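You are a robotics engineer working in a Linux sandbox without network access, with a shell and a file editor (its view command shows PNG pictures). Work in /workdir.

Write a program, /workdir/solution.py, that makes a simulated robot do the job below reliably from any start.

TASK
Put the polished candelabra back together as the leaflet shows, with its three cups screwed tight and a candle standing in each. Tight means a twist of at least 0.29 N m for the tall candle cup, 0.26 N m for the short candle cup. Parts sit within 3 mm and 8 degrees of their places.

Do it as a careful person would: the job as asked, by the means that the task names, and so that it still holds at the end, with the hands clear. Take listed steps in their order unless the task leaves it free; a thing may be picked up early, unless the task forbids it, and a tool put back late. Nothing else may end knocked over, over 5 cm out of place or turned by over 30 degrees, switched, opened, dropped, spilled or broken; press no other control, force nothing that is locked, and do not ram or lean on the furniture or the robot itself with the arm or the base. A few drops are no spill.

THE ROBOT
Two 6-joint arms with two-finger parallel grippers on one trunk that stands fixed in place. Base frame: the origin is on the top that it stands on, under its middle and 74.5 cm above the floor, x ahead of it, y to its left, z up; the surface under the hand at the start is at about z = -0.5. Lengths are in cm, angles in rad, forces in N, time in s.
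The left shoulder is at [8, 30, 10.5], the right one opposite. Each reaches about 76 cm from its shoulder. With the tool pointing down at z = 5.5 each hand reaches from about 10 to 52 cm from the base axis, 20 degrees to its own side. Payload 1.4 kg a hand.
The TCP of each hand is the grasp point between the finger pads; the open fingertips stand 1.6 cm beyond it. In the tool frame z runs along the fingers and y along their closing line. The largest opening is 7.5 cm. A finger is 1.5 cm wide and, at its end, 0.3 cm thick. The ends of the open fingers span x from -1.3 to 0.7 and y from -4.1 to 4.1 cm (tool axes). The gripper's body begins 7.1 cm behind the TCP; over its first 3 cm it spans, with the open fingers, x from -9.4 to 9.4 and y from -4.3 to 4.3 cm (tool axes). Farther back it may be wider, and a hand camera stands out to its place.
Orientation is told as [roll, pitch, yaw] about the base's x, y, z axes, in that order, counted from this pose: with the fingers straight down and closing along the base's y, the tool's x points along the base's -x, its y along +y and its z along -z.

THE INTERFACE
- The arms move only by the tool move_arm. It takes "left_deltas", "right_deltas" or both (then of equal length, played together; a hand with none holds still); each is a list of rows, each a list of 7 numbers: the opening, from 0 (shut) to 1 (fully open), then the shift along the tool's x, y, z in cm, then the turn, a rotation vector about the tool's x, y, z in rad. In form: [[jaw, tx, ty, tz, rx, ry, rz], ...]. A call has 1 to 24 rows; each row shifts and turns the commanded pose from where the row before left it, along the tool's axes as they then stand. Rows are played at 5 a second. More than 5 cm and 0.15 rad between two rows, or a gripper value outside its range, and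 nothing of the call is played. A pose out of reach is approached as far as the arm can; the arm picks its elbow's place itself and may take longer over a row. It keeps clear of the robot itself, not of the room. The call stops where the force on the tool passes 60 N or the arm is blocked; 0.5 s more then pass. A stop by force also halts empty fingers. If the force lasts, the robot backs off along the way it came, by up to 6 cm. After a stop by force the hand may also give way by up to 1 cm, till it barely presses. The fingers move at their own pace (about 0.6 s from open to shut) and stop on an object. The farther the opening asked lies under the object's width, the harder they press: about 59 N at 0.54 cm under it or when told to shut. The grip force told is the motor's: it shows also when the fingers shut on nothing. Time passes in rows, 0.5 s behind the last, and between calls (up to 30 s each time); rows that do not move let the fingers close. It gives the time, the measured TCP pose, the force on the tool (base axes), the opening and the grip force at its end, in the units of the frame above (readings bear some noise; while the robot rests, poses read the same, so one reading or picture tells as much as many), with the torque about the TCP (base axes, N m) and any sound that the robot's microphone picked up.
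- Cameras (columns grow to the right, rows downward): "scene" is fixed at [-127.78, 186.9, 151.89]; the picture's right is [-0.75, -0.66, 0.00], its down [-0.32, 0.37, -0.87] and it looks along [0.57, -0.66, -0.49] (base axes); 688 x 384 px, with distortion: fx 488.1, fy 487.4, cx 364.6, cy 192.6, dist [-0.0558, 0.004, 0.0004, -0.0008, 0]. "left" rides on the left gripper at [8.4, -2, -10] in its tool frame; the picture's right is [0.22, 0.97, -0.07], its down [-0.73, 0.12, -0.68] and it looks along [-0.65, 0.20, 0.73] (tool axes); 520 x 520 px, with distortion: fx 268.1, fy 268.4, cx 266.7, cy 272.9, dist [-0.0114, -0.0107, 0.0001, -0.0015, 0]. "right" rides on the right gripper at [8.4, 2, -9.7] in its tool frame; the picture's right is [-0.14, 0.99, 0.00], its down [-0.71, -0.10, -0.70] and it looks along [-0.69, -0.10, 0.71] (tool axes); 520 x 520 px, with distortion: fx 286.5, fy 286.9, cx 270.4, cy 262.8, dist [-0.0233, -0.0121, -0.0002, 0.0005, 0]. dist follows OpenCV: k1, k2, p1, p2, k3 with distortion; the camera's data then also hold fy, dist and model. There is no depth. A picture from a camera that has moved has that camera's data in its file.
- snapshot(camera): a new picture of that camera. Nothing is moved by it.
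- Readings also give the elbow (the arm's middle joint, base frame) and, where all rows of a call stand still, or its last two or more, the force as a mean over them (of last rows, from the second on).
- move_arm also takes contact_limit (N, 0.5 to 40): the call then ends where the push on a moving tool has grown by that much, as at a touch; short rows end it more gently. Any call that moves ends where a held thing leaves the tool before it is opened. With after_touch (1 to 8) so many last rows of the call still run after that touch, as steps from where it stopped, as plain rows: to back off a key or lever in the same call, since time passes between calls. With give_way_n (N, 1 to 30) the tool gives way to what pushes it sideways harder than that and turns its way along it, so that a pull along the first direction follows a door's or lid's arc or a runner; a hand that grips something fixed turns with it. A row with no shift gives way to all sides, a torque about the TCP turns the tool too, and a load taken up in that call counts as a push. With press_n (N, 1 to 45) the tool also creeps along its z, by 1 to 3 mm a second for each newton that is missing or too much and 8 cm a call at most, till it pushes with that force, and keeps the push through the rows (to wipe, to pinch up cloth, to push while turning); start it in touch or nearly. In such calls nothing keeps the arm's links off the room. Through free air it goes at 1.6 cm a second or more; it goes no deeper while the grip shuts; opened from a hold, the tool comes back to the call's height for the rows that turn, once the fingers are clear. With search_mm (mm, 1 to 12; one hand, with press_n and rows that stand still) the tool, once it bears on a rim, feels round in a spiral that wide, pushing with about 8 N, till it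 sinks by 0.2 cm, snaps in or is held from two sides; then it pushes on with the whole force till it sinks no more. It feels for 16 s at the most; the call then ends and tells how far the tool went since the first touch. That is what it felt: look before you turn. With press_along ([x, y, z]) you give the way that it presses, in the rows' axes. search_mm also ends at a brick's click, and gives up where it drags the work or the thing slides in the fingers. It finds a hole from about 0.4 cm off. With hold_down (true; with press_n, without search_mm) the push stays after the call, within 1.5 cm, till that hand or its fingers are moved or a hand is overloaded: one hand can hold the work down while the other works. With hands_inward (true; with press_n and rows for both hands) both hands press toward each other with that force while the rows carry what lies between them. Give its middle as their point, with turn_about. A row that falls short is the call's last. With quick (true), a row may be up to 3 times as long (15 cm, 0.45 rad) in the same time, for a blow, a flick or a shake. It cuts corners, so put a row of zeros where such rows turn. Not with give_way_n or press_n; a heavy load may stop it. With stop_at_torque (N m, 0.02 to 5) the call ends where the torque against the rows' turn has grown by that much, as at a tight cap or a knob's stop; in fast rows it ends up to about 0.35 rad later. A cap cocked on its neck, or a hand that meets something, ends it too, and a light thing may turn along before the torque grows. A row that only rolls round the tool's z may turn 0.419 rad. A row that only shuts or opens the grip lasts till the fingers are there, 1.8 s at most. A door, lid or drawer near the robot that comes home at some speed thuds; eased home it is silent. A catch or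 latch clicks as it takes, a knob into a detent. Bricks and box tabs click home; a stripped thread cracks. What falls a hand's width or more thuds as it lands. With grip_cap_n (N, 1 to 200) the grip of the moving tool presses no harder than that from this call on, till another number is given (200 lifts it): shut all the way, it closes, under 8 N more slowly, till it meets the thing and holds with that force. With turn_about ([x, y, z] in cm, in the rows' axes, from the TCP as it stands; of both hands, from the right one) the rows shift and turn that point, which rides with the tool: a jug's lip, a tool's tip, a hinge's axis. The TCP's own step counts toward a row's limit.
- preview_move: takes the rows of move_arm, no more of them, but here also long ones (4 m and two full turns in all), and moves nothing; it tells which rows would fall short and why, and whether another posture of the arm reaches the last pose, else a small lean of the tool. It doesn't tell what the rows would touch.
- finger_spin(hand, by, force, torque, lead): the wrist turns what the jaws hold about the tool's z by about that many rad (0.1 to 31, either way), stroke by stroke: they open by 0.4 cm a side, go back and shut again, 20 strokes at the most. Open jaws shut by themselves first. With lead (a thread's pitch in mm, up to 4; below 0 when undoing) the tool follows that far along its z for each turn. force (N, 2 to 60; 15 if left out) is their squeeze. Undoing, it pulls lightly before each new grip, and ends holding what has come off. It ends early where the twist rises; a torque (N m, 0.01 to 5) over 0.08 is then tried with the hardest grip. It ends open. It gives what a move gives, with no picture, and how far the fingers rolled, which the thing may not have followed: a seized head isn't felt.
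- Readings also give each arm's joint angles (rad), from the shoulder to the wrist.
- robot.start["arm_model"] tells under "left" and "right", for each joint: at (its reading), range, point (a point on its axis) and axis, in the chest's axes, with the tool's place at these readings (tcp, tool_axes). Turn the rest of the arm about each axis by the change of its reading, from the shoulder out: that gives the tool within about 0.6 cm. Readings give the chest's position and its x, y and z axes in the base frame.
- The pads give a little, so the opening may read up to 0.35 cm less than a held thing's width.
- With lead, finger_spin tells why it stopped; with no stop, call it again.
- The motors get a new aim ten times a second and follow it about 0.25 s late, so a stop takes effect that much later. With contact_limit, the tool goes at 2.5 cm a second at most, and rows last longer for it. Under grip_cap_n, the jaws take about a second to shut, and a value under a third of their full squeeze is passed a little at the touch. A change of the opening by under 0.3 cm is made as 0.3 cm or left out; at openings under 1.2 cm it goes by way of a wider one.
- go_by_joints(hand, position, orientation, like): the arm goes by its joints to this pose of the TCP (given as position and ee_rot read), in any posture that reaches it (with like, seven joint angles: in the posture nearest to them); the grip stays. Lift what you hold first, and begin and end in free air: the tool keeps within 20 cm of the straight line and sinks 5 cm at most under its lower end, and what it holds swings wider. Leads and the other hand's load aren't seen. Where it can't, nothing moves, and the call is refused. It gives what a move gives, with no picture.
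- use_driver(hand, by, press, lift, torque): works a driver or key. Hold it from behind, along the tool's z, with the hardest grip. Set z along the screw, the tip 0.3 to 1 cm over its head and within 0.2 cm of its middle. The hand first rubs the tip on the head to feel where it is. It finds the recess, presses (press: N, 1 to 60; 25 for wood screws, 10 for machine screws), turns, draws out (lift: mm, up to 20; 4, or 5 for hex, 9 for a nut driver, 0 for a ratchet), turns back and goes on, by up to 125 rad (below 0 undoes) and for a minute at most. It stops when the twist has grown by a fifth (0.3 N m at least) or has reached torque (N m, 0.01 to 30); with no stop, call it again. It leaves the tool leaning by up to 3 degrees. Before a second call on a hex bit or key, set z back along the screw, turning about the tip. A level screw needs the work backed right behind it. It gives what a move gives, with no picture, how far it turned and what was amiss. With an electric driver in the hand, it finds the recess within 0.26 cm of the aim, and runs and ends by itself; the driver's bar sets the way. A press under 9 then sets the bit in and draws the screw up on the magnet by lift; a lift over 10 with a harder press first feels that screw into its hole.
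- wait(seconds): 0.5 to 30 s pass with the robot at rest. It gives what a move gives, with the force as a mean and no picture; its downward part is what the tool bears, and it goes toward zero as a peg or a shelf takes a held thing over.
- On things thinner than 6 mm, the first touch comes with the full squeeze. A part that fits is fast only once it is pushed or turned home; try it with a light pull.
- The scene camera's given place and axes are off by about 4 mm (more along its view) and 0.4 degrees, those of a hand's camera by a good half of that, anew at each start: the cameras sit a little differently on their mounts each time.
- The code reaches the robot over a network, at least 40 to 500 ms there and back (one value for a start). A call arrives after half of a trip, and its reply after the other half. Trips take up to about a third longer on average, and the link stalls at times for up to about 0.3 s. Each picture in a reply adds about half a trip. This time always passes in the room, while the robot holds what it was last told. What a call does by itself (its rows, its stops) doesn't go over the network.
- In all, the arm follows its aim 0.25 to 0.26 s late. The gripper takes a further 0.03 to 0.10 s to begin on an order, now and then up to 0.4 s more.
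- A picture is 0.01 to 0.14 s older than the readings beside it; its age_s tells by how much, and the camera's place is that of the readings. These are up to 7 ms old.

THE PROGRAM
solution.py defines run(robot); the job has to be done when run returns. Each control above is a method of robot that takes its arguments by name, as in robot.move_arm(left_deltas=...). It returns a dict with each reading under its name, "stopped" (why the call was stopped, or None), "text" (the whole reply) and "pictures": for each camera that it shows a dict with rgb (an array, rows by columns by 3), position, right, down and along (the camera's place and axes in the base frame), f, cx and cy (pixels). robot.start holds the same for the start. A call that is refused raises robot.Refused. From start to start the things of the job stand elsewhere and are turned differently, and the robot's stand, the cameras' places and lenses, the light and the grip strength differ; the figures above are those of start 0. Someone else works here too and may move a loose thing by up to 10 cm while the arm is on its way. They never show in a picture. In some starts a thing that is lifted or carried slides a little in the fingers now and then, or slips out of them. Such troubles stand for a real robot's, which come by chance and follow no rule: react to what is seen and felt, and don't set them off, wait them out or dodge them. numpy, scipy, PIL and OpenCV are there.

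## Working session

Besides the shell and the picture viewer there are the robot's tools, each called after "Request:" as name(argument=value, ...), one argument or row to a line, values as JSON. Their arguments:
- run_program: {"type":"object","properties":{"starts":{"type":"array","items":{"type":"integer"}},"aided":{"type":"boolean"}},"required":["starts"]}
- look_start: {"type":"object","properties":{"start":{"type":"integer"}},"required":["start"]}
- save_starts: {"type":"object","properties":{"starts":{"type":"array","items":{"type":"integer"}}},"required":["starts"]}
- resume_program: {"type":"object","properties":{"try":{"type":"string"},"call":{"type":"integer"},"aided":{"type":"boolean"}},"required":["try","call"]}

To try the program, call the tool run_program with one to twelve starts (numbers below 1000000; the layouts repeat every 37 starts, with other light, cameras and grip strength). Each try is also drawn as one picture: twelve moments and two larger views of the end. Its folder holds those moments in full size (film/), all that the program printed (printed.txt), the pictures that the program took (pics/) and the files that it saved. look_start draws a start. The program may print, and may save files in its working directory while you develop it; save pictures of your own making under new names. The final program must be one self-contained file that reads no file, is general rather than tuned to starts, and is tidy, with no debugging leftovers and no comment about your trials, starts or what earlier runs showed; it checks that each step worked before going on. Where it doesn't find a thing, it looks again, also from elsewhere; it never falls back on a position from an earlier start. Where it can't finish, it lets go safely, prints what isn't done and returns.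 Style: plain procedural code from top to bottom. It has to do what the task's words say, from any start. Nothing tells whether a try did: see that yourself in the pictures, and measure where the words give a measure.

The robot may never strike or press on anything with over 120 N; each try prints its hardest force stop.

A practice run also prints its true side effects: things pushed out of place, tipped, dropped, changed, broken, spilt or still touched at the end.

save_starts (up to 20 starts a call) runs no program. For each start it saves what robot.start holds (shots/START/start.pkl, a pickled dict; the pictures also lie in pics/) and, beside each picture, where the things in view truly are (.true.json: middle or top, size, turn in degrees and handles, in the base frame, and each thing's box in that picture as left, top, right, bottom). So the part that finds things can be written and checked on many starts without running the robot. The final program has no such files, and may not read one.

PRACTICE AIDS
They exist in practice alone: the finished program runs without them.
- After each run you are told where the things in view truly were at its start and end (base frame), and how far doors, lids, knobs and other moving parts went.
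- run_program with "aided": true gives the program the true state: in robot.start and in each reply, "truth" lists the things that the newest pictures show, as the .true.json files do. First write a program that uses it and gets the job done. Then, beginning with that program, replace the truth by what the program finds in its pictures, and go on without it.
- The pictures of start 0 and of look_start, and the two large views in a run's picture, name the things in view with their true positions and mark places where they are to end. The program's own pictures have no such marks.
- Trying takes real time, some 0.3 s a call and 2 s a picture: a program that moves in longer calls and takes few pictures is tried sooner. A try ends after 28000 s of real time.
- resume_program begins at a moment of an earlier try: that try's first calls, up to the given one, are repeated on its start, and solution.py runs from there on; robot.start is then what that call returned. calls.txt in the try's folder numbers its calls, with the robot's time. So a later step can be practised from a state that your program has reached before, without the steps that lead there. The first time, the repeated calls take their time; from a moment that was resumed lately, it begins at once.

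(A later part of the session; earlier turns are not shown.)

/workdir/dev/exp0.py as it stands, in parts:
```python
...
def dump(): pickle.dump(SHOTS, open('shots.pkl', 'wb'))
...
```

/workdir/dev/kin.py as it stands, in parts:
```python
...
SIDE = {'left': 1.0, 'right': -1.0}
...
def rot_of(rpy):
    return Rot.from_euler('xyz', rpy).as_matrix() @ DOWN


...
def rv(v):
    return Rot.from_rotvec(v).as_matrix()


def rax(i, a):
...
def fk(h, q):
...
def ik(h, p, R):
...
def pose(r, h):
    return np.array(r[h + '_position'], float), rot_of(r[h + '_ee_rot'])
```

View /tmp/a.png

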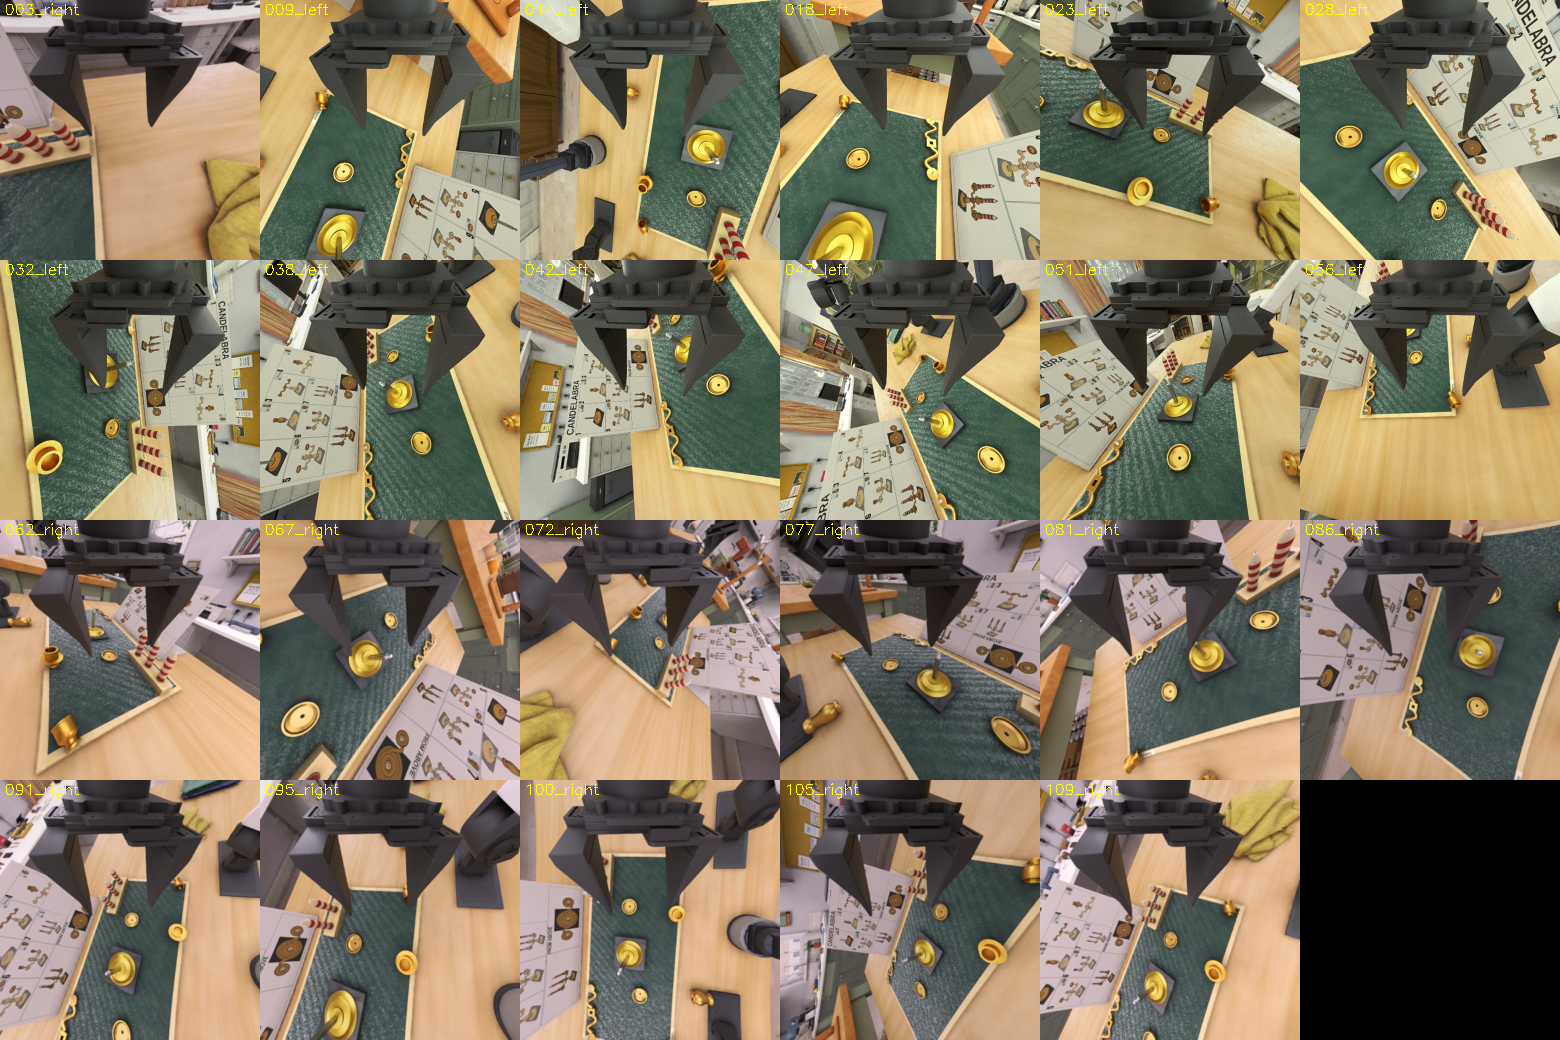

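```bash
cd /workdir; cat > dev/sfm.py <<'E'
import sys,pickle; sys.path.insert(0,'/workdir/dev')
from kin import *
from scipy.optimize import least_squares
from scipy.sparse import lil_matrix
np.set_printoptions(precision=2,suppress=True,linewidth=200)
def K_of(c): return np.array([[c['f'],0,c['cx']],[0,c['fy'],c['cy']],[0,0,1]])
def sfm(d):
    sh=pickle.load(open(d+'/shots.pkl','rb'))
    sift=cv2.SIFT_create(contrastThreshold=0.015)
    masks={}
    for h in SIDE:
        st=np.array([s['pic']['rgb'].max(2) for s in sh if s['h']==h])
        m=(st.max(0)<130).astype(np.uint8); m=cv2.morphologyEx(m,cv2.MORPH_OPEN,np.ones((5,5)))
        masks[h]=1-cv2.dilate(cv2.morphologyEx(m,cv2.MORPH_CLOSE,np.ones((35,35))),np.ones((15,15)))
    for s in sh:
        c=s['pic']; k,de=sift.detectAndCompute(cv2.cvtColor(c['rgb'],cv2.COLOR_RGB2GRAY),masks[s['h']])
        pt=np.array([x.pt for x in k])-0.25; s['de']=np.sqrt(de/de.sum(1,keepdims=True))
        u=cv2.undistortPoints(pt[:,None],K_of(c),c['dist'])[:,0]; b=np.c_[u,np.ones(len(u))]; s['b']=b/np.linalg.norm(b,axis=1)[:,None]
        s['C']=c['position'].copy(); s['R']=Rot.from_matrix(np.c_[c['right'],c['down'],c['along']]).as_matrix()
    n=len(sh); C0=np.array([s['C'] for s in sh]); R0=np.array([s['R'] for s in sh])
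    M=[]
    for i in range(n):
        for j in range(i):
            D=sh[i]['de']@sh[j]['de'].T; a=D.argmax(1); ar=np.arange(len(a)); best=D[ar,a]; mut=D.argmax(0)[a]==ar
            D[ar,a]=0; ok=mut&((1-best)<0.6*(1-D.max(1)))
            bi,bj=sh[i]['b'][ok],sh[j]['b'][a[ok]]
            t=C0[i]-C0[j]; t/=np.linalg.norm(t)
            e=np.cross(bi@R0[i].T,bj@R0[j].T)@t; g=np.abs(e)<0.12
            if g.sum()>=20:
                bi,bj=bi[g],bj[g]
                E,inl=cv2.findEssentialMat(bi[:,:2]/bi[:,2:],bj[:,:2]/bj[:,2:],np.eye(3),cv2.RANSAC,0.999,0.004)
                g=inl[:,0]>0
                if g.sum()>=15: M.append((i,j,bi[g][:150],bj[g][:150]))
    print(d,'pairs',len(M),'matches',sum(len(m[2]) for m in M))
    C,R=C0.copy(),R0.copy()
    for it in range(40):
        H=np.zeros((6*n,6*n)); g=np.zeros(6*n); es=[]; sc=max(0.001,0.03*0.7**it)
        for i,j,bi,bj in M:
            def res(x):
                a,b=bi@(rv(x[3:6])@R[i]).T,bj@(rv(x[9:12])@R[j]).T; t=C[i]+x[:3]-C[j]-x[6:9]
                return np.cross(a,b)@t/np.sqrt((np.cross(a,t)**2).sum(1)+(np.cross(b,t)**2).sum(1))
            e=res(np.zeros(12)); J=np.array([(res(x*1e-6)-e)/1e-6 for x in np.eye(12)]).T
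            w=1/(1+(e/sc)**2)/sc**2; ix=np.r_[6*i:6*i+6,6*j:6*j+6]
            H[np.ix_(ix,ix)]+=J.T@(J*w[:,None]); g[ix]+=J.T@(w*e); es.append(e)
        pr=np.c_[C-C0,Rot.from_matrix(R@R0.transpose(0,2,1)).as_rotvec()].ravel(); W=np.tile([1,1,1,100,100,100],n)*1.0
        dx=-np.linalg.solve(H+np.diag(W),g+W*pr).reshape(n,6)
        C+=dx[:,:3]; R=rv(dx[:,3:])@R
        if it>12 and np.abs(dx).max()<0.01: break
    print('median px',np.median(np.abs(np.concatenate(es)))*250)
    cnt=np.zeros(n,int)
    for i,j,bi,_ in M: cnt[i]+=len(bi); cnt[j]+=len(bi)
    pickle.dump((C,R,C0,R0,cnt),open(d+'/sfm.pkl','wb'))
if __name__=='__main__': sfm(sys.argv[1])
E
export OMP_NUM_THREADS=1; (python3 dev/sfm.py runs/005_start0; python3 dev/sfm.py runs/005_start7) & time python3 dev/sfm.py runs/005_start4; wait
cat > /tmp/t.py <<'E'
import sys; sys.path.insert(0,'dev')
from sfm import *
d='runs/005_start0'
sh=pickle.load(open(d+'/shots.pkl','rb')); C,R,C0,R0,cnt=pickle.load(open(d+'/sfm.pkl','rb'))
for i,s in enumerate(sh):
    h=s['h']; p,Rt=pose(s['r'],h); D=R[i]@R0[i].T; pt=C[i]+D@(p-C0[i])
    q=ik(h,p,Rt)[0]; qt=ik(h,pt,D@Rt)[0]
    print(h[0],cnt[i],q,'dp',pt-p,'dr',np.degrees(Rot.from_matrix(D).as_rotvec()),'dq',np.degrees(qt-q))
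E
python3 /tmp/t.py
```

```text
runs/005_start0 pairs 692 matches 47086
median px 0.10286152134402388
runs/005_start4 pairs 696 matches 43401
median px 0.13054865705971627
runs/005_start7 pairs 613 matches 35618
median px 0.11851460197513937
l 779 [-0.01  0.43  1.35  1.36  0.   -0.01] dp [-0.58 -0.07  0.28] dr [-0.09  3.91 -0.83] dq [-0.16  2.6  -3.64  4.96  0.09  0.67]
r 1522 [ 0.21  0.43  1.28  1.44 -0.01  0.21] dp [-0.26  0.22  0.43] dr [ 0.29 -1.65  4.41] dq [ 0.93 -1.93  1.49 -1.21  0.03 -3.49]
l 1854 [-0.53 -0.44  2.02  1.11  0.01  0.88] dp [ 0.1   0.45 -0.48] dr [ 2.78  3.05 -0.55] dq [ 0.68  3.14 -1.76  2.66 -0.3   1.48]
l 2388 [-1.05 -0.08  1.76  1.37 -0.57  0.71] dp [0.75 0.54 0.09] dr [ 4.69  2.38 -0.63] dq [ 1.79  3.   -2.4   3.07 -0.22  2.9 ]
l 1295 [-0.73 -0.52  2.19  1.06 -0.78  1.17] dp [ 0.41 -0.08 -0.29] dr [ 3.98  3.69 -0.48] dq [ 0.49  3.63 -1.68  2.35 -0.14  1.55]
l 1768 [-0.69 -0.23  2.01  1.1  -0.63  1.34] dp [ 0.29  0.06 -0.25] dr [ 3.58  3.75 -0.7 ] dq [ 0.43  3.43 -2.53  3.42 -0.12  1.47]
l 931 [ 0.03 -0.67  2.17  1.38 -0.32  1.73] dp [-0.17 -0.96 -0.41] dr [ 0.01  4.3  -0.56] dq [-4.46  3.32 -1.19  3.48 -0.79 -4.03]
l 920 [-0.19  0.13  1.5   1.27  0.2   1.64] dp [-0.28  0.1  -0.4 ] dr [ 1.16  3.51 -0.57] dq [-0.09  2.78 -3.1   4.09 -0.35  0.57]
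l 2972 [-0.84  0.4   1.01  1.35  0.27 -0.51] dp [ 0.61  1.17 -0.84] dr [ 3.82  1.78 -0.75] dq [ 1.34  3.43 -4.12  5.35 -0.5   2.49]
l 2546 [-0.43  0.27  1.43  1.04  0.5  -0.64] dp [ 0.06  0.83 -0.79] dr [ 2.36  2.7  -0.48] dq [ 0.83  2.58 -2.64  4.36 -0.48  1.81]
l 1792 [-0.08  0.37  1.29  1.38  0.64 -0.73] dp [-0.29  0.29 -0.17] dr [ 0.56  2.87 -0.34] dq [ 0.28  1.93 -2.25  3.71 -0.29  0.8 ]
l 1182 [-0.69  0.66  1.09  0.9   0.75 -1.25] dp [ 0.57  0.94 -1.23] dr [ 3.02  1.67 -0.27] dq [ 1.1   2.85 -3.66  5.67 -0.56  2.45]
l 2211 [-0.69  0.45  1.07  1.24  0.37 -1.4 ] dp [ 0.34  1.04 -1.04] dr [ 3.35  2.27 -0.55] dq [ 1.1   3.09 -3.75  5.28 -0.55  2.09]
l 2115 [-0.89  0.72  0.83  0.95  0.32 -0.98] dp [ 0.83  1.32 -1.61] dr [ 4.28  1.41 -0.51] dq [ 1.36  3.89 -5.49  6.61 -0.31  2.6 ]
l 2930 [-0.83  0.29  1.36  1.15  0.26 -0.93] dp [ 0.41  1.13 -0.83] dr [ 3.77  1.94 -0.85] dq [ 1.22  2.84 -2.95  4.8  -0.5   2.39]
l 1766 [-0.82  0.12  1.55  0.94  0.73 -1.66] dp [ 0.62  0.59 -1.27] dr [ 3.36  1.33 -0.41] dq [ 1.15  2.53 -2.12  4.72 -0.47  2.69]
l 1489 [-0.66  0.33  1.34  0.57  0.5  -1.74] dp [ 0.58  0.6  -1.91] dr [ 3.68  1.87 -0.14] dq [ 0.84  2.37 -2.24  4.67 -0.42  2.27]
l 168 [-0.8   0.81  0.86  0.66  0.34 -1.74] dp [ 0.69  1.08 -2.07] dr [ 4.42  1.48 -0.15] dq [ 1.02  3.34 -4.8   6.43 -0.67  2.42]
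l 3106 [-1.08  0.09  1.31  1.36 -0.32 -1.74] dp [ 0.45  1.13 -1.13] dr [ 5.1   1.7  -0.55] dq [ 1.38  2.49 -1.92  4.   -0.25  2.26]
l 2959 [-0.72 -0.3   1.78  1.06 -0.23 -1.72] dp [-0.09  0.73 -1.34] dr [ 4.07  2.85 -0.56] dq [ 0.73  2.21 -1.02  3.22 -0.33  1.77]
l 1911 [-0.47 -0.2   1.79  1.33  0.46 -1.69] dp [-0.2   0.32 -0.5 ] dr [ 2.12  2.54 -0.64] dq [ 0.15  2.03 -1.4   3.05 -0.58  1.03]
l 331 [-0.01 -0.27  2.12  1.39  0.79 -1.67] dp [-0.27 -0.44  0.03] dr [ 0.2   1.73 -0.15] dq [-1.4   0.22 -0.29  0.53 -0.04 -1.79]
l 2199 [-0.37 -0.29  2.1   0.79  0.71 -1.02] dp [ 0.18  0.43 -0.94] dr [ 1.96  2.37 -0.07] dq [ 0.71  2.25 -0.9   2.55 -0.5   1.53]
l 2766 [-0.6  -0.53  2.51  0.18  0.21 -1.75] dp [ 0.41  0.4  -1.87] dr [ 3.76  2.27 -0.03] dq [ 0.85  3.01 -0.87  2.28 -0.38  2.04]
r 2111 [ 0.5   0.    1.5   1.39  0.15 -0.65] dp [-0.26  0.36  0.5 ] dr [ 0.15 -1.52  4.41] dq [ 1.15 -2.08  1.18 -0.98 -0.27 -3.35]
r 1406 [ 0.54 -0.33  1.93  1.12  0.01 -0.79] dp [-0.24  0.1   0.66] dr [-0.13 -2.33  4.03] dq [ 0.79 -2.32  0.7  -0.33 -0.17 -3.5 ]
r 917 [ 0.17 -0.28  1.82  1.39 -0.08 -1.09] dp [0.09 0.06 0.62] dr [-0.04 -2.36  4.31] dq [ 0.07 -1.88  0.2  -0.3  -0.51 -4.25]
r 221 [-0.19  0.11  1.33  1.42  0.07 -1.62] dp [0.09 0.25 0.72] dr [-0.58 -1.56  4.32] dq [-0.09 -1.93  0.98 -0.95 -1.02 -4.3 ]
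r 403 [-0.31 -0.43  1.8   1.47  0.03 -1.72] dp [0.22 0.   0.79] dr [-0.96 -1.64  4.5 ] dq [-1.09 -1.29 -0.57 -0.1  -1.4  -5.42]
r 1750 [ 0.58 -0.88  2.17  1.28  0.24 -1.76] dp [-0.38  0.26  1.07] dr [-0.29 -2.09  4.36] dq [-0.07 -2.23 -1.05  0.64 -1.38 -4.55]
r 2581 [ 1.18 -0.38  1.92  1.32  0.71 -1.63] dp [-0.88  0.59  0.54] dr [-0.74 -0.1   3.98] dq [ 2.74 -1.16 -0.44  1.14 -0.   -1.71]
r 3103 [ 1.07 -0.01  1.77  0.86  0.63 -1.41] dp [-0.95  0.48  0.65] dr [-1.15 -0.75  4.  ] dq [ 1.75 -2.05  1.19 -0.31 -0.1  -3.14]
r 2455 [ 1.32  0.41  1.44  0.95  0.72 -1.32] dp [-1.21  0.4   0.42] dr [-1.15 -0.39  3.94] dq [ 1.74 -1.94  2.12 -1.17 -0.17 -3.04]
r 2395 [ 0.94  0.51  1.04  1.09  0.56 -1.07] dp [-0.93  0.46  0.51] dr [-1.13 -0.75  3.91] dq [ 1.35 -2.85  3.84 -2.3  -0.12 -3.37]
r 770 [ 0.98  0.13  1.9   1.46  0.83 -1.52] dp [-0.61  0.78  0.14] dr [0.17 1.14 2.84] dq [ 1.96 -1.19  0.34  0.03 -0.69 -1.74]
r 2179 [ 0.85 -0.42  1.96  1.06  0.4  -0.8 ] dp [-0.62  0.37  0.68] dr [-0.78 -1.57  4.2 ] dq [ 2.26 -2.12  0.52  0.08  0.4  -2.77]
r 1789 [ 1.4  -0.92  2.5   0.7   0.72 -1.34] dp [-0.91  0.01  0.97] dr [-0.57 -2.07  3.21] dq [ 4.22 -2.25 -0.67  2.31  2.15 -1.32]
r 3459 [ 0.02 -0.21  1.89  1.04 -0.51  0.9 ] dp [-0.6  -0.02  0.58] dr [-1.45 -3.28  3.72] dq [ 0.36 -1.41 -0.4   0.62 -0.05 -4.22]
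r 3572 [ 0.08 -0.37  1.82  1.22 -0.53  1.02] dp [-0.59 -0.12  0.6 ] dr [-1.37 -3.43  3.46] dq [ 0.18 -0.95 -1.04  0.84 -0.06 -4.26]
r 2753 [ 0.39 -0.6   2.16  1.1  -0.27  1.55] dp [-0.65  0.08  0.81] dr [-0.73 -2.71  4.07] dq [ 0.92 -0.91 -1.38  1.05  0.03 -3.72]
r 3273 [ 0.67 -0.29  2.09  0.76 -0.28  1.75] dp [-0.93  0.04  0.76] dr [-0.34 -2.98  3.86] dq [ 1.14 -1.43 -0.58  0.92  0.26 -3.59]
r 3593 [ 0.33 -0.32  1.99  1.   -0.6   1.72] dp [-0.66 -0.09  0.71] dr [-0.32 -3.5   3.53] dq [ 0.09 -0.76 -1.08  1.2  -0.3  -4.52]
r 2324 [ 0.28 -0.24  1.92  1.39 -0.34  1.57] dp [-0.42  0.17  0.65] dr [ 0.36 -2.67  4.39] dq [ 0.84 -0.76 -0.96  0.32  0.13 -3.79]
r 3613 [ 0.72 -0.12  1.49  1.24 -0.07  1.73] dp [-1.    0.25  0.67] dr [-0.54 -2.28  4.12] dq [ 1.54 -0.72 -0.83  0.44  0.33 -3.21]
r 2376 [ 0.97  0.49  1.08  0.9  -0.    1.85] dp [-1.48  0.2   0.45] dr [-0.69 -2.39  3.94] dq [ 1.43 -1.33  0.99 -0.4   0.26 -3.45]
r 3229 [ 0.37 -0.81  2.42  0.72 -0.3   1.45] dp [-0.89  0.02  0.79] dr [-1.62 -3.25  3.26] dq [ 1.12 -1.82 -1.12  1.56  0.24 -3.59]
real	0m31.635s
user	0m30.307s
sys	0m0.786s
```

```bash
cd /workdir; cat > dev/fitkin.py <<'E'
import sys; sys.path.insert(0,'/workdir/dev')
from sfm import *
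def grav(h,q):
    p,R,pts=fk(h,q)
    m=[(pts[:,0]*.5+pts[:,1]*.5,1.47),(pts[:,1]*.5+pts[:,2]*.5,0.98),(pts[:,2]*.3+pts[:,3]*.7,0.47),(pts[:,3]+R@[0,0,2.],0.4),(pts[:,3]+R@[1.5,0,8.],0.75)]
    lat=np.c_[-np.sin(q[:,0]),np.cos(q[:,0]),0*q[:,0]]
    ax5=(R@rax(2,-q[:,5]))[:,:,0]
    T=np.zeros_like(q)
    for j,(o,a,k) in enumerate([(pts[:,0],lat,0),(pts[:,1],lat,1),(pts[:,2],lat,2),(pts[:,3],ax5,3),(pts[:,3],R[:,:,2],4)]):
        T[:,j+1]=sum((np.cross(c-o,[0,0,-.0981*w])*a).sum(1) for c,w in m[k:])
    return T
def fit(d,terms,verbose=False):
    sh=pickle.load(open(d+'/shots.pkl','rb')); C,R,C0,R0,cnt=pickle.load(open(d+'/sfm.pkl','rb'))
    D={}
    for h in SIDE:
        ix=np.array([i for i,s in enumerate(sh) if s['h']==h])
        P=np.array([pose(sh[i]['r'],h)[0] for i in ix]); Rt=np.array([pose(sh[i]['r'],h)[1] for i in ix])
        cR=Rot.from_matrix(Rt.transpose(0,2,1)@R0[ix]).mean().as_matrix(); Rt=R0[ix]@cR.T
        cp=np.einsum('nji,nj->ni',Rt,C0[ix]-P).mean(0); q=ik(h,C0[ix]-Rt@cp,Rt)[0]
        sg=np.sign(np.diff(q,axis=0,prepend=q[:1])); ok=(cnt[ix]>500); ok[:2]=False
        D[h]=ix[ok],q[ok],cp,cR,sg[ok],grav(h,q[ok])
    def res(x):
        out=[]; G=rv(x[3:6]/57.3)
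        for k,h in enumerate(SIDE):
            ix,q,cp,cR,sg,T=D[h]; y=x[7+36*k:7+36*k+36].reshape(6,6)*np.array([t in terms for t in 'ocgbsm'])[:,None]
            p,Rt,_=fk(h,q+(y[0]+y[2]*T+y[3]*sg+y[4]*(q-q.mean(0)))/57.3)
            b=np.array([6,30*SIDE[h],0]); B=rv(y[5,3:]/57.3); p=(p-b)@B.T+b+y[5,:3]; Rt=B@Rt
            c=p+Rt@(cp+y[1,:3]); Rc=Rt@rv(y[1,3:]/57.3)@cR
            out.append(np.c_[((C[ix]-[30,0,20])@G.T*(1+x[6]/100)+[30,0,20]+x[:3]-c)*10,Rot.from_matrix(G@R[ix]@Rc.transpose(0,2,1)).as_rotvec()*573/2])
        return np.r_[np.concatenate(out).ravel(),x[7:]*np.tile(np.repeat([0.05,2,.3,.3,.3,1],6),2)]
    s=least_squares(res,np.zeros(79),loss='soft_l1')
    e=s.fun[:-72].reshape(-1,6)
    print(d,terms,'rms mm / 0.2deg',np.sqrt((e**2).mean(0)))
    if verbose:
        print(s.x[:7])
        for k in range(2):
            for t,y in zip('ocgbsm',s.x[7+36*k:43+36*k].reshape(6,6)):
                if t in terms: print('   ',t,y)
    return s
if __name__=='__main__':
  for d in ['runs/005_start0','runs/005_start4','runs/005_start7']:
    for t in ['oc','ocg','ocgb','ocgs','ocgm','ocgbsm']: fit(d,t,t in('ocgb',))
E
OMP_NUM_THREADS=1 python3 dev/fitkin.py
```

```text
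runs/005_start0 oc rms mm / 0.2deg [0.57 0.64 0.49 0.96 0.91 0.64]
runs/005_start0 ocg rms mm / 0.2deg [0.57 0.56 0.42 0.55 0.5  0.57]
runs/005_start0 ocgb rms mm / 0.2deg [0.53 0.51 0.43 0.45 0.44 0.56]
[-0.14  1.07 -0.35 -0.16  0.63  1.3   0.76]
    o [2.25 0.64 0.33 3.26 0.19 1.83]
    c [ 0.03  0.2  -0.08 -0.08 -0.01 -0.04]
    g [-0.    0.02  0.03  0.21  0.62  0.18]
    b [-0.05 -0.04 -0.02  0.01  0.   -0.01]
    o [ 2.24  0.3  -0.4  -1.25 -0.36 -3.41]
    c [ 0.3   0.2  -0.41  0.33 -0.04 -0.03]
    g [0.   0.05 0.01 0.15 1.17 0.08]
    b [-0.03 -0.03 -0.06 -0.03 -0.01 -0.09]
runs/005_start0 ocgs rms mm / 0.2deg [0.58 0.5  0.38 0.45 0.47 0.48]
runs/005_start0 ocgm rms mm / 0.2deg [0.57 0.52 0.37 0.53 0.5  0.6 ]
runs/005_start0 ocgbsm rms mm / 0.2deg [0.52 0.41 0.34 0.34 0.4  0.43]
runs/005_start4 oc rms mm / 0.2deg [0.75 0.69 0.81 0.91 0.96 0.69]
runs/005_start4 ocg rms mm / 0.2deg [0.89 0.68 0.46 0.38 0.5  0.63]
runs/005_start4 ocgb rms mm / 0.2deg [0.84 0.63 0.4  0.43 0.48 0.57]
[-0.46 -0.41 -0.08  0.55  1.91 -0.9   0.59]
    o [-0.83  0.05  0.26  0.1   0.87  2.76]
    c [ 0.19 -0.08 -0.53 -0.23  0.15  0.02]
    g [ 0.    0.04 -0.07  0.22  0.61 -0.32]
    b [ 0.02 -0.06 -0.05  0.    0.04 -0.03]
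    o [-1.85  0.16 -0.92  3.72 -2.23  2.32]
    c [ 0.1  -0.14 -0.09  0.04  0.15  0.03]
    g [ 0.    0.06  0.14 -0.26  0.51 -0.14]
    b [-0.   -0.03 -0.05 -0.   -0.02 -0.08]
runs/005_start4 ocgs rms mm / 0.2deg [0.61 0.56 0.47 0.34 0.42 0.49]
runs/005_start4 ocgm rms mm / 0.2deg [0.64 0.39 0.32 0.35 0.44 0.61]
runs/005_start4 ocgbsm rms mm / 0.2deg [0.51 0.42 0.3  0.29 0.38 0.44]
runs/005_start7 oc rms mm / 0.2deg [0.75 0.68 0.71 1.03 1.03 0.62]
runs/005_start7 ocg rms mm / 0.2deg [0.68 0.6  0.64 0.64 0.6  0.57]
runs/005_start7 ocgb rms mm / 0.2deg [0.64 0.57 0.63 0.51 0.56 0.51]
[ 0.05  0.91 -0.23 -0.9  -0.19  1.69  0.04]
    o [ 2.37  0.24 -0.63  3.15  1.12 -1.68]
    c [-0.44  0.34  0.14 -0.09  0.16 -0.05]
    g [ 0.    0.05  0.14  0.23  0.65 -0.58]
    b [-0.06 -0.02 -0.    0.02  0.01 -0.04]
    o [ 3.24  0.23 -0.57 -2.21  2.68 -3.74]
    c [-0.13  0.17 -0.21  0.25 -0.32 -0.04]
    g [ 0.    0.06  0.01  0.06  0.26 -1.23]
    b [-0.04 -0.02 -0.01  0.05 -0.09 -0.13]
runs/005_start7 ocgs rms mm / 0.2deg [0.65 0.59 0.62 0.56 0.6  0.53]
runs/005_start7 ocgm rms mm / 0.2deg [0.61 0.61 0.62 0.63 0.61 0.56]
runs/005_start7 ocgbsm rms mm / 0.2deg [0.54 0.58 0.58 0.39 0.48 0.46]
```

```bash
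cd /workdir; cat > dev/pick_survey.py <<'E'
import sys; sys.path.insert(0,'/workdir/dev')
from fitkin import *
rng=np.random.default_rng(0)
cp={'right':np.array([8.2,1.9,-9.7]),'left':np.array([8.2,-1.9,-9.7])}
def camR(s):
    a=np.array([-.63,.12*s,.76]);a/=np.linalg.norm(a); r=np.array([.15*s,1,0]); r-=a*(a@r); r/=np.linalg.norm(r); return np.c_[r,np.cross(a,r),a]
cR={h:camR(SIDE[h]) for h in SIDE}
MIR=np.array([-1,1,1,1,-1,-1])
q=rng.uniform([-.6,-1.1,0.6,-.2,-1.2,-1.95],[1.5,1,2.7,1.48,1.2,1.95],(400000,6)).round(2)
p,R,pts=fk('right',q)
body=np.array([[0,4,1.6],[0,-4,1.6],[-9,6,-8],[-9,-6,-8],[11,4,-10],[11,-4,-10]])
B=p[:,None]+np.einsum('nij,kj->nki',R,body)
c=p+R@cp['right']; d=R@cR['right'][:,2]
ok=(B[:,:,2].min(1)>16.5)&(B[:,:,0].max(1)<48)&(B[:,:,0].min(1)>10)&(B[:,:,1].max(1)<10)&(B[:,:,1].min(1)>-52)&(d[:,2]<-.4)&(c[:,2]<36)&(np.hypot(B[:,:,0]-6,B[:,:,1]+30).min(1)>13)
q=q[ok][:4000]; print(ok.sum())
gx,gy=np.meshgrid(np.arange(6,54,3.),np.arange(-45,46,3.)); G=np.c_[gx.ravel(),gy.ravel(),1+0*gx.ravel()]
G=G[np.hypot(G[:,0]-6,np.abs(G[:,1])-30)>8]
def cover(h,q):
    p,R,_=fk(h,q); c=p+R@cp[h]; X=np.einsum('nji,nkj->nki',R@cR[h],G[None]-c[:,None]); u=X[...,0]/X[...,2];v=X[...,1]/X[...,2]
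    dist=np.linalg.norm(X,axis=2)
    vis=(X[...,2]>0)&(abs(u)<.85)&(v>-.85)&((v<-.1)|((abs(u)>.7)&(v<.8))|((abs(u)<.2)&(v<.35)))
    for s in (1,-1):
        b=np.array([6,30*s]); w=G[None,:,:2]-c[:,None,:2]; t=np.clip(((b-c[:,None,:2])*w).sum(2)/(w*w).sum(2),0,1); vis&=np.linalg.norm(c[:,None,:2]+t[...,None]*w-b,axis=2)>6
    return vis*np.minimum(1,(36/dist)**2)
def jac(h,q):
    T=grav(h,q)
    def f(y):
        p,R,_=fk(h,q+(y[:6]+y[12:]*T)/57.3); return p+R@(cp[h]+y[6:9]),R@rv(y[9:12]/57.3),p
    c,R,p=f(np.zeros(18)); J=np.zeros((len(q),9,43)); k=7+18*(h=='right')
    for i in range(18):
        c1,R1,p1=f(np.eye(18)[i]*1e-3); J[:,:,k+i]=np.c_[(c1-c)/.06,Rot.from_matrix(R1@R.transpose(0,2,1)).as_rotvec()*57.3/.1,(p1-p)/.06]*1e3
    for i in range(3):
        e=np.eye(3)[i]; J[:,i,i]=J[:,6+i,i]=1/.06; J[:,:3,3+i]=np.cross(e,c)/.06;J[:,6:,3+i]=np.cross(e,p)/.06; J[:,3+i,3+i]=573
    J[:,:3,6]=c/.06; J[:,6:,6]=p/.06
    return J
cov=cover('right',q)+cover('left',q*MIR)
H=sum(np.einsum('nki,nkj->nij',J[:,:6],J[:,:6]) for J in (jac('right',q),jac('left',q*MIR)))
P=np.diag(np.r_[np.zeros(7),np.tile(1/np.array([3,.7,.7,3,3,3,.3,.25,.3,.25,.25,.25,.01,.05,.08,.2,.3,.5])**2,2)])
wp=rng.uniform([15,-35,1],[48,5,15],(600,3)); wR=np.array([rot_of([0,-rng.uniform(0,.8),np.arctan2(x[1]+30,x[0]-6)+rng.uniform(-1.5,1.5)]) for x in wp])
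wq,m=ik('right',wp,wR); W=jac('right',wq[m>0])[:,[0,1,2,6,7,8]]; W=np.einsum('nki,nkj->ij',W,W)/len(W)/6
def cost(ix):
    Cv=np.linalg.inv(H[ix].sum(0)+P); e=np.sqrt((Cv*W).sum())*.6; s=cov[ix].sum(0)
    return e+np.mean(np.maximum(0,3.5-s)**2)*.5,e,s.min(),np.sqrt(np.diag(Cv))
ix=list(rng.choice(len(q),8))
for it in range(5):
    for k in range(8):
        ix[k]=min(range(len(q)),key=lambda j:cost(ix[:k]+[j]+ix[k+1:])[0])
    print(cost(ix)[:3])
print(cost(ix)[3][:25], cost(ix)[3][6]*100)
import itertools
st=np.array([0,.1,1.5,1.2,0,0]); en=np.array([-.1,-.7,1.9,1.1,0,0])
best=min(itertools.permutations(ix),key=lambda o:np.abs(np.diff(np.vstack([st,q[list(o)],en]),axis=0)).max(1).sum())
print(q[list(best)].tolist())
for j in best:
    p,R,_=fk('right',q[j]); print(p,p+R@cp['right'],R@cR['right'][:,2])
E
time OMP_NUM_THREADS=1 python3 dev/pick_survey.py
```

```text
2959
(np.float64(0.584420182275929), np.float64(0.42482536446550406), np.float64(0.32919289233614774))
(np.float64(0.5473793850351496), np.float64(0.4322781889643422), np.float64(0.3508090846639206))
(np.float64(0.5324914374168441), np.float64(0.4200732605023173), np.float64(0.3508090846639206))
(np.float64(0.5324914374168441), np.float64(0.4200732605023173), np.float64(0.3508090846639206))
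(np.float64(0.5324914374168441), np.float64(0.4200732605023173), np.float64(0.3508090846639206))
[0.04 0.03 0.09 0.   0.   0.   0.   0.06 0.1  0.38 0.19 0.05 0.25 0.03 0.06 0.04 0.04 0.05 0.24 0.01 0.01 0.06 0.09 0.1  0.42] 0.08514797600952431
[[-0.12, -0.56, 1.98, 1.3, 0.4, 1.48], [0.52, 0.56, 1.17, 1.35, -1.0, 1.71], [-0.21, -0.23, 2.09, 1.12, -1.1, 1.68], [0.55, -0.37, 2.35, 0.2, -0.82, 1.4], [0.58, 0.29, 1.53, 1.38, -1.13, -0.0], [1.12, 0.02, 1.47, 1.25, -0.1, -0.99], [1.41, -0.24, 2.15, 1.13, 0.95, -1.57], [-0.16, -0.33, 1.87, 1.46, 0.12, -1.78]]
[ 26.49 -34.93  20.04] [ 26.59 -23.4   25.69] [ 0.02 -0.9  -0.44]
[34.81  5.33 22.25] [38.74  3.07 34.27] [-0.29  0.2  -0.94]
[ 32.42 -18.45  24.15] [ 32.24 -23.57  35.93] [ 0.04  0.4  -0.91]
[23.39 -1.61 21.35] [15.41 -8.09 29.04] [ 0.63  0.52 -0.58]
[22.46 -1.23 21.36] [ 20.26 -12.19  27.68] [ 0.16  0.87 -0.47]
[22.5  -0.5  21.53] [ 24.59 -11.67  27.5 ] [-0.18  0.86 -0.48]
[ 25.43 -10.67  20.23] [ 21.85 -13.27  32.28] [ 0.28  0.17 -0.94]
[ 26.68 -39.68  19.2 ] [ 23.9  -46.52  29.71] [ 0.19  0.52 -0.83]
real	0m9.588s
user	0m9.232s
sys	0m0.276s
```

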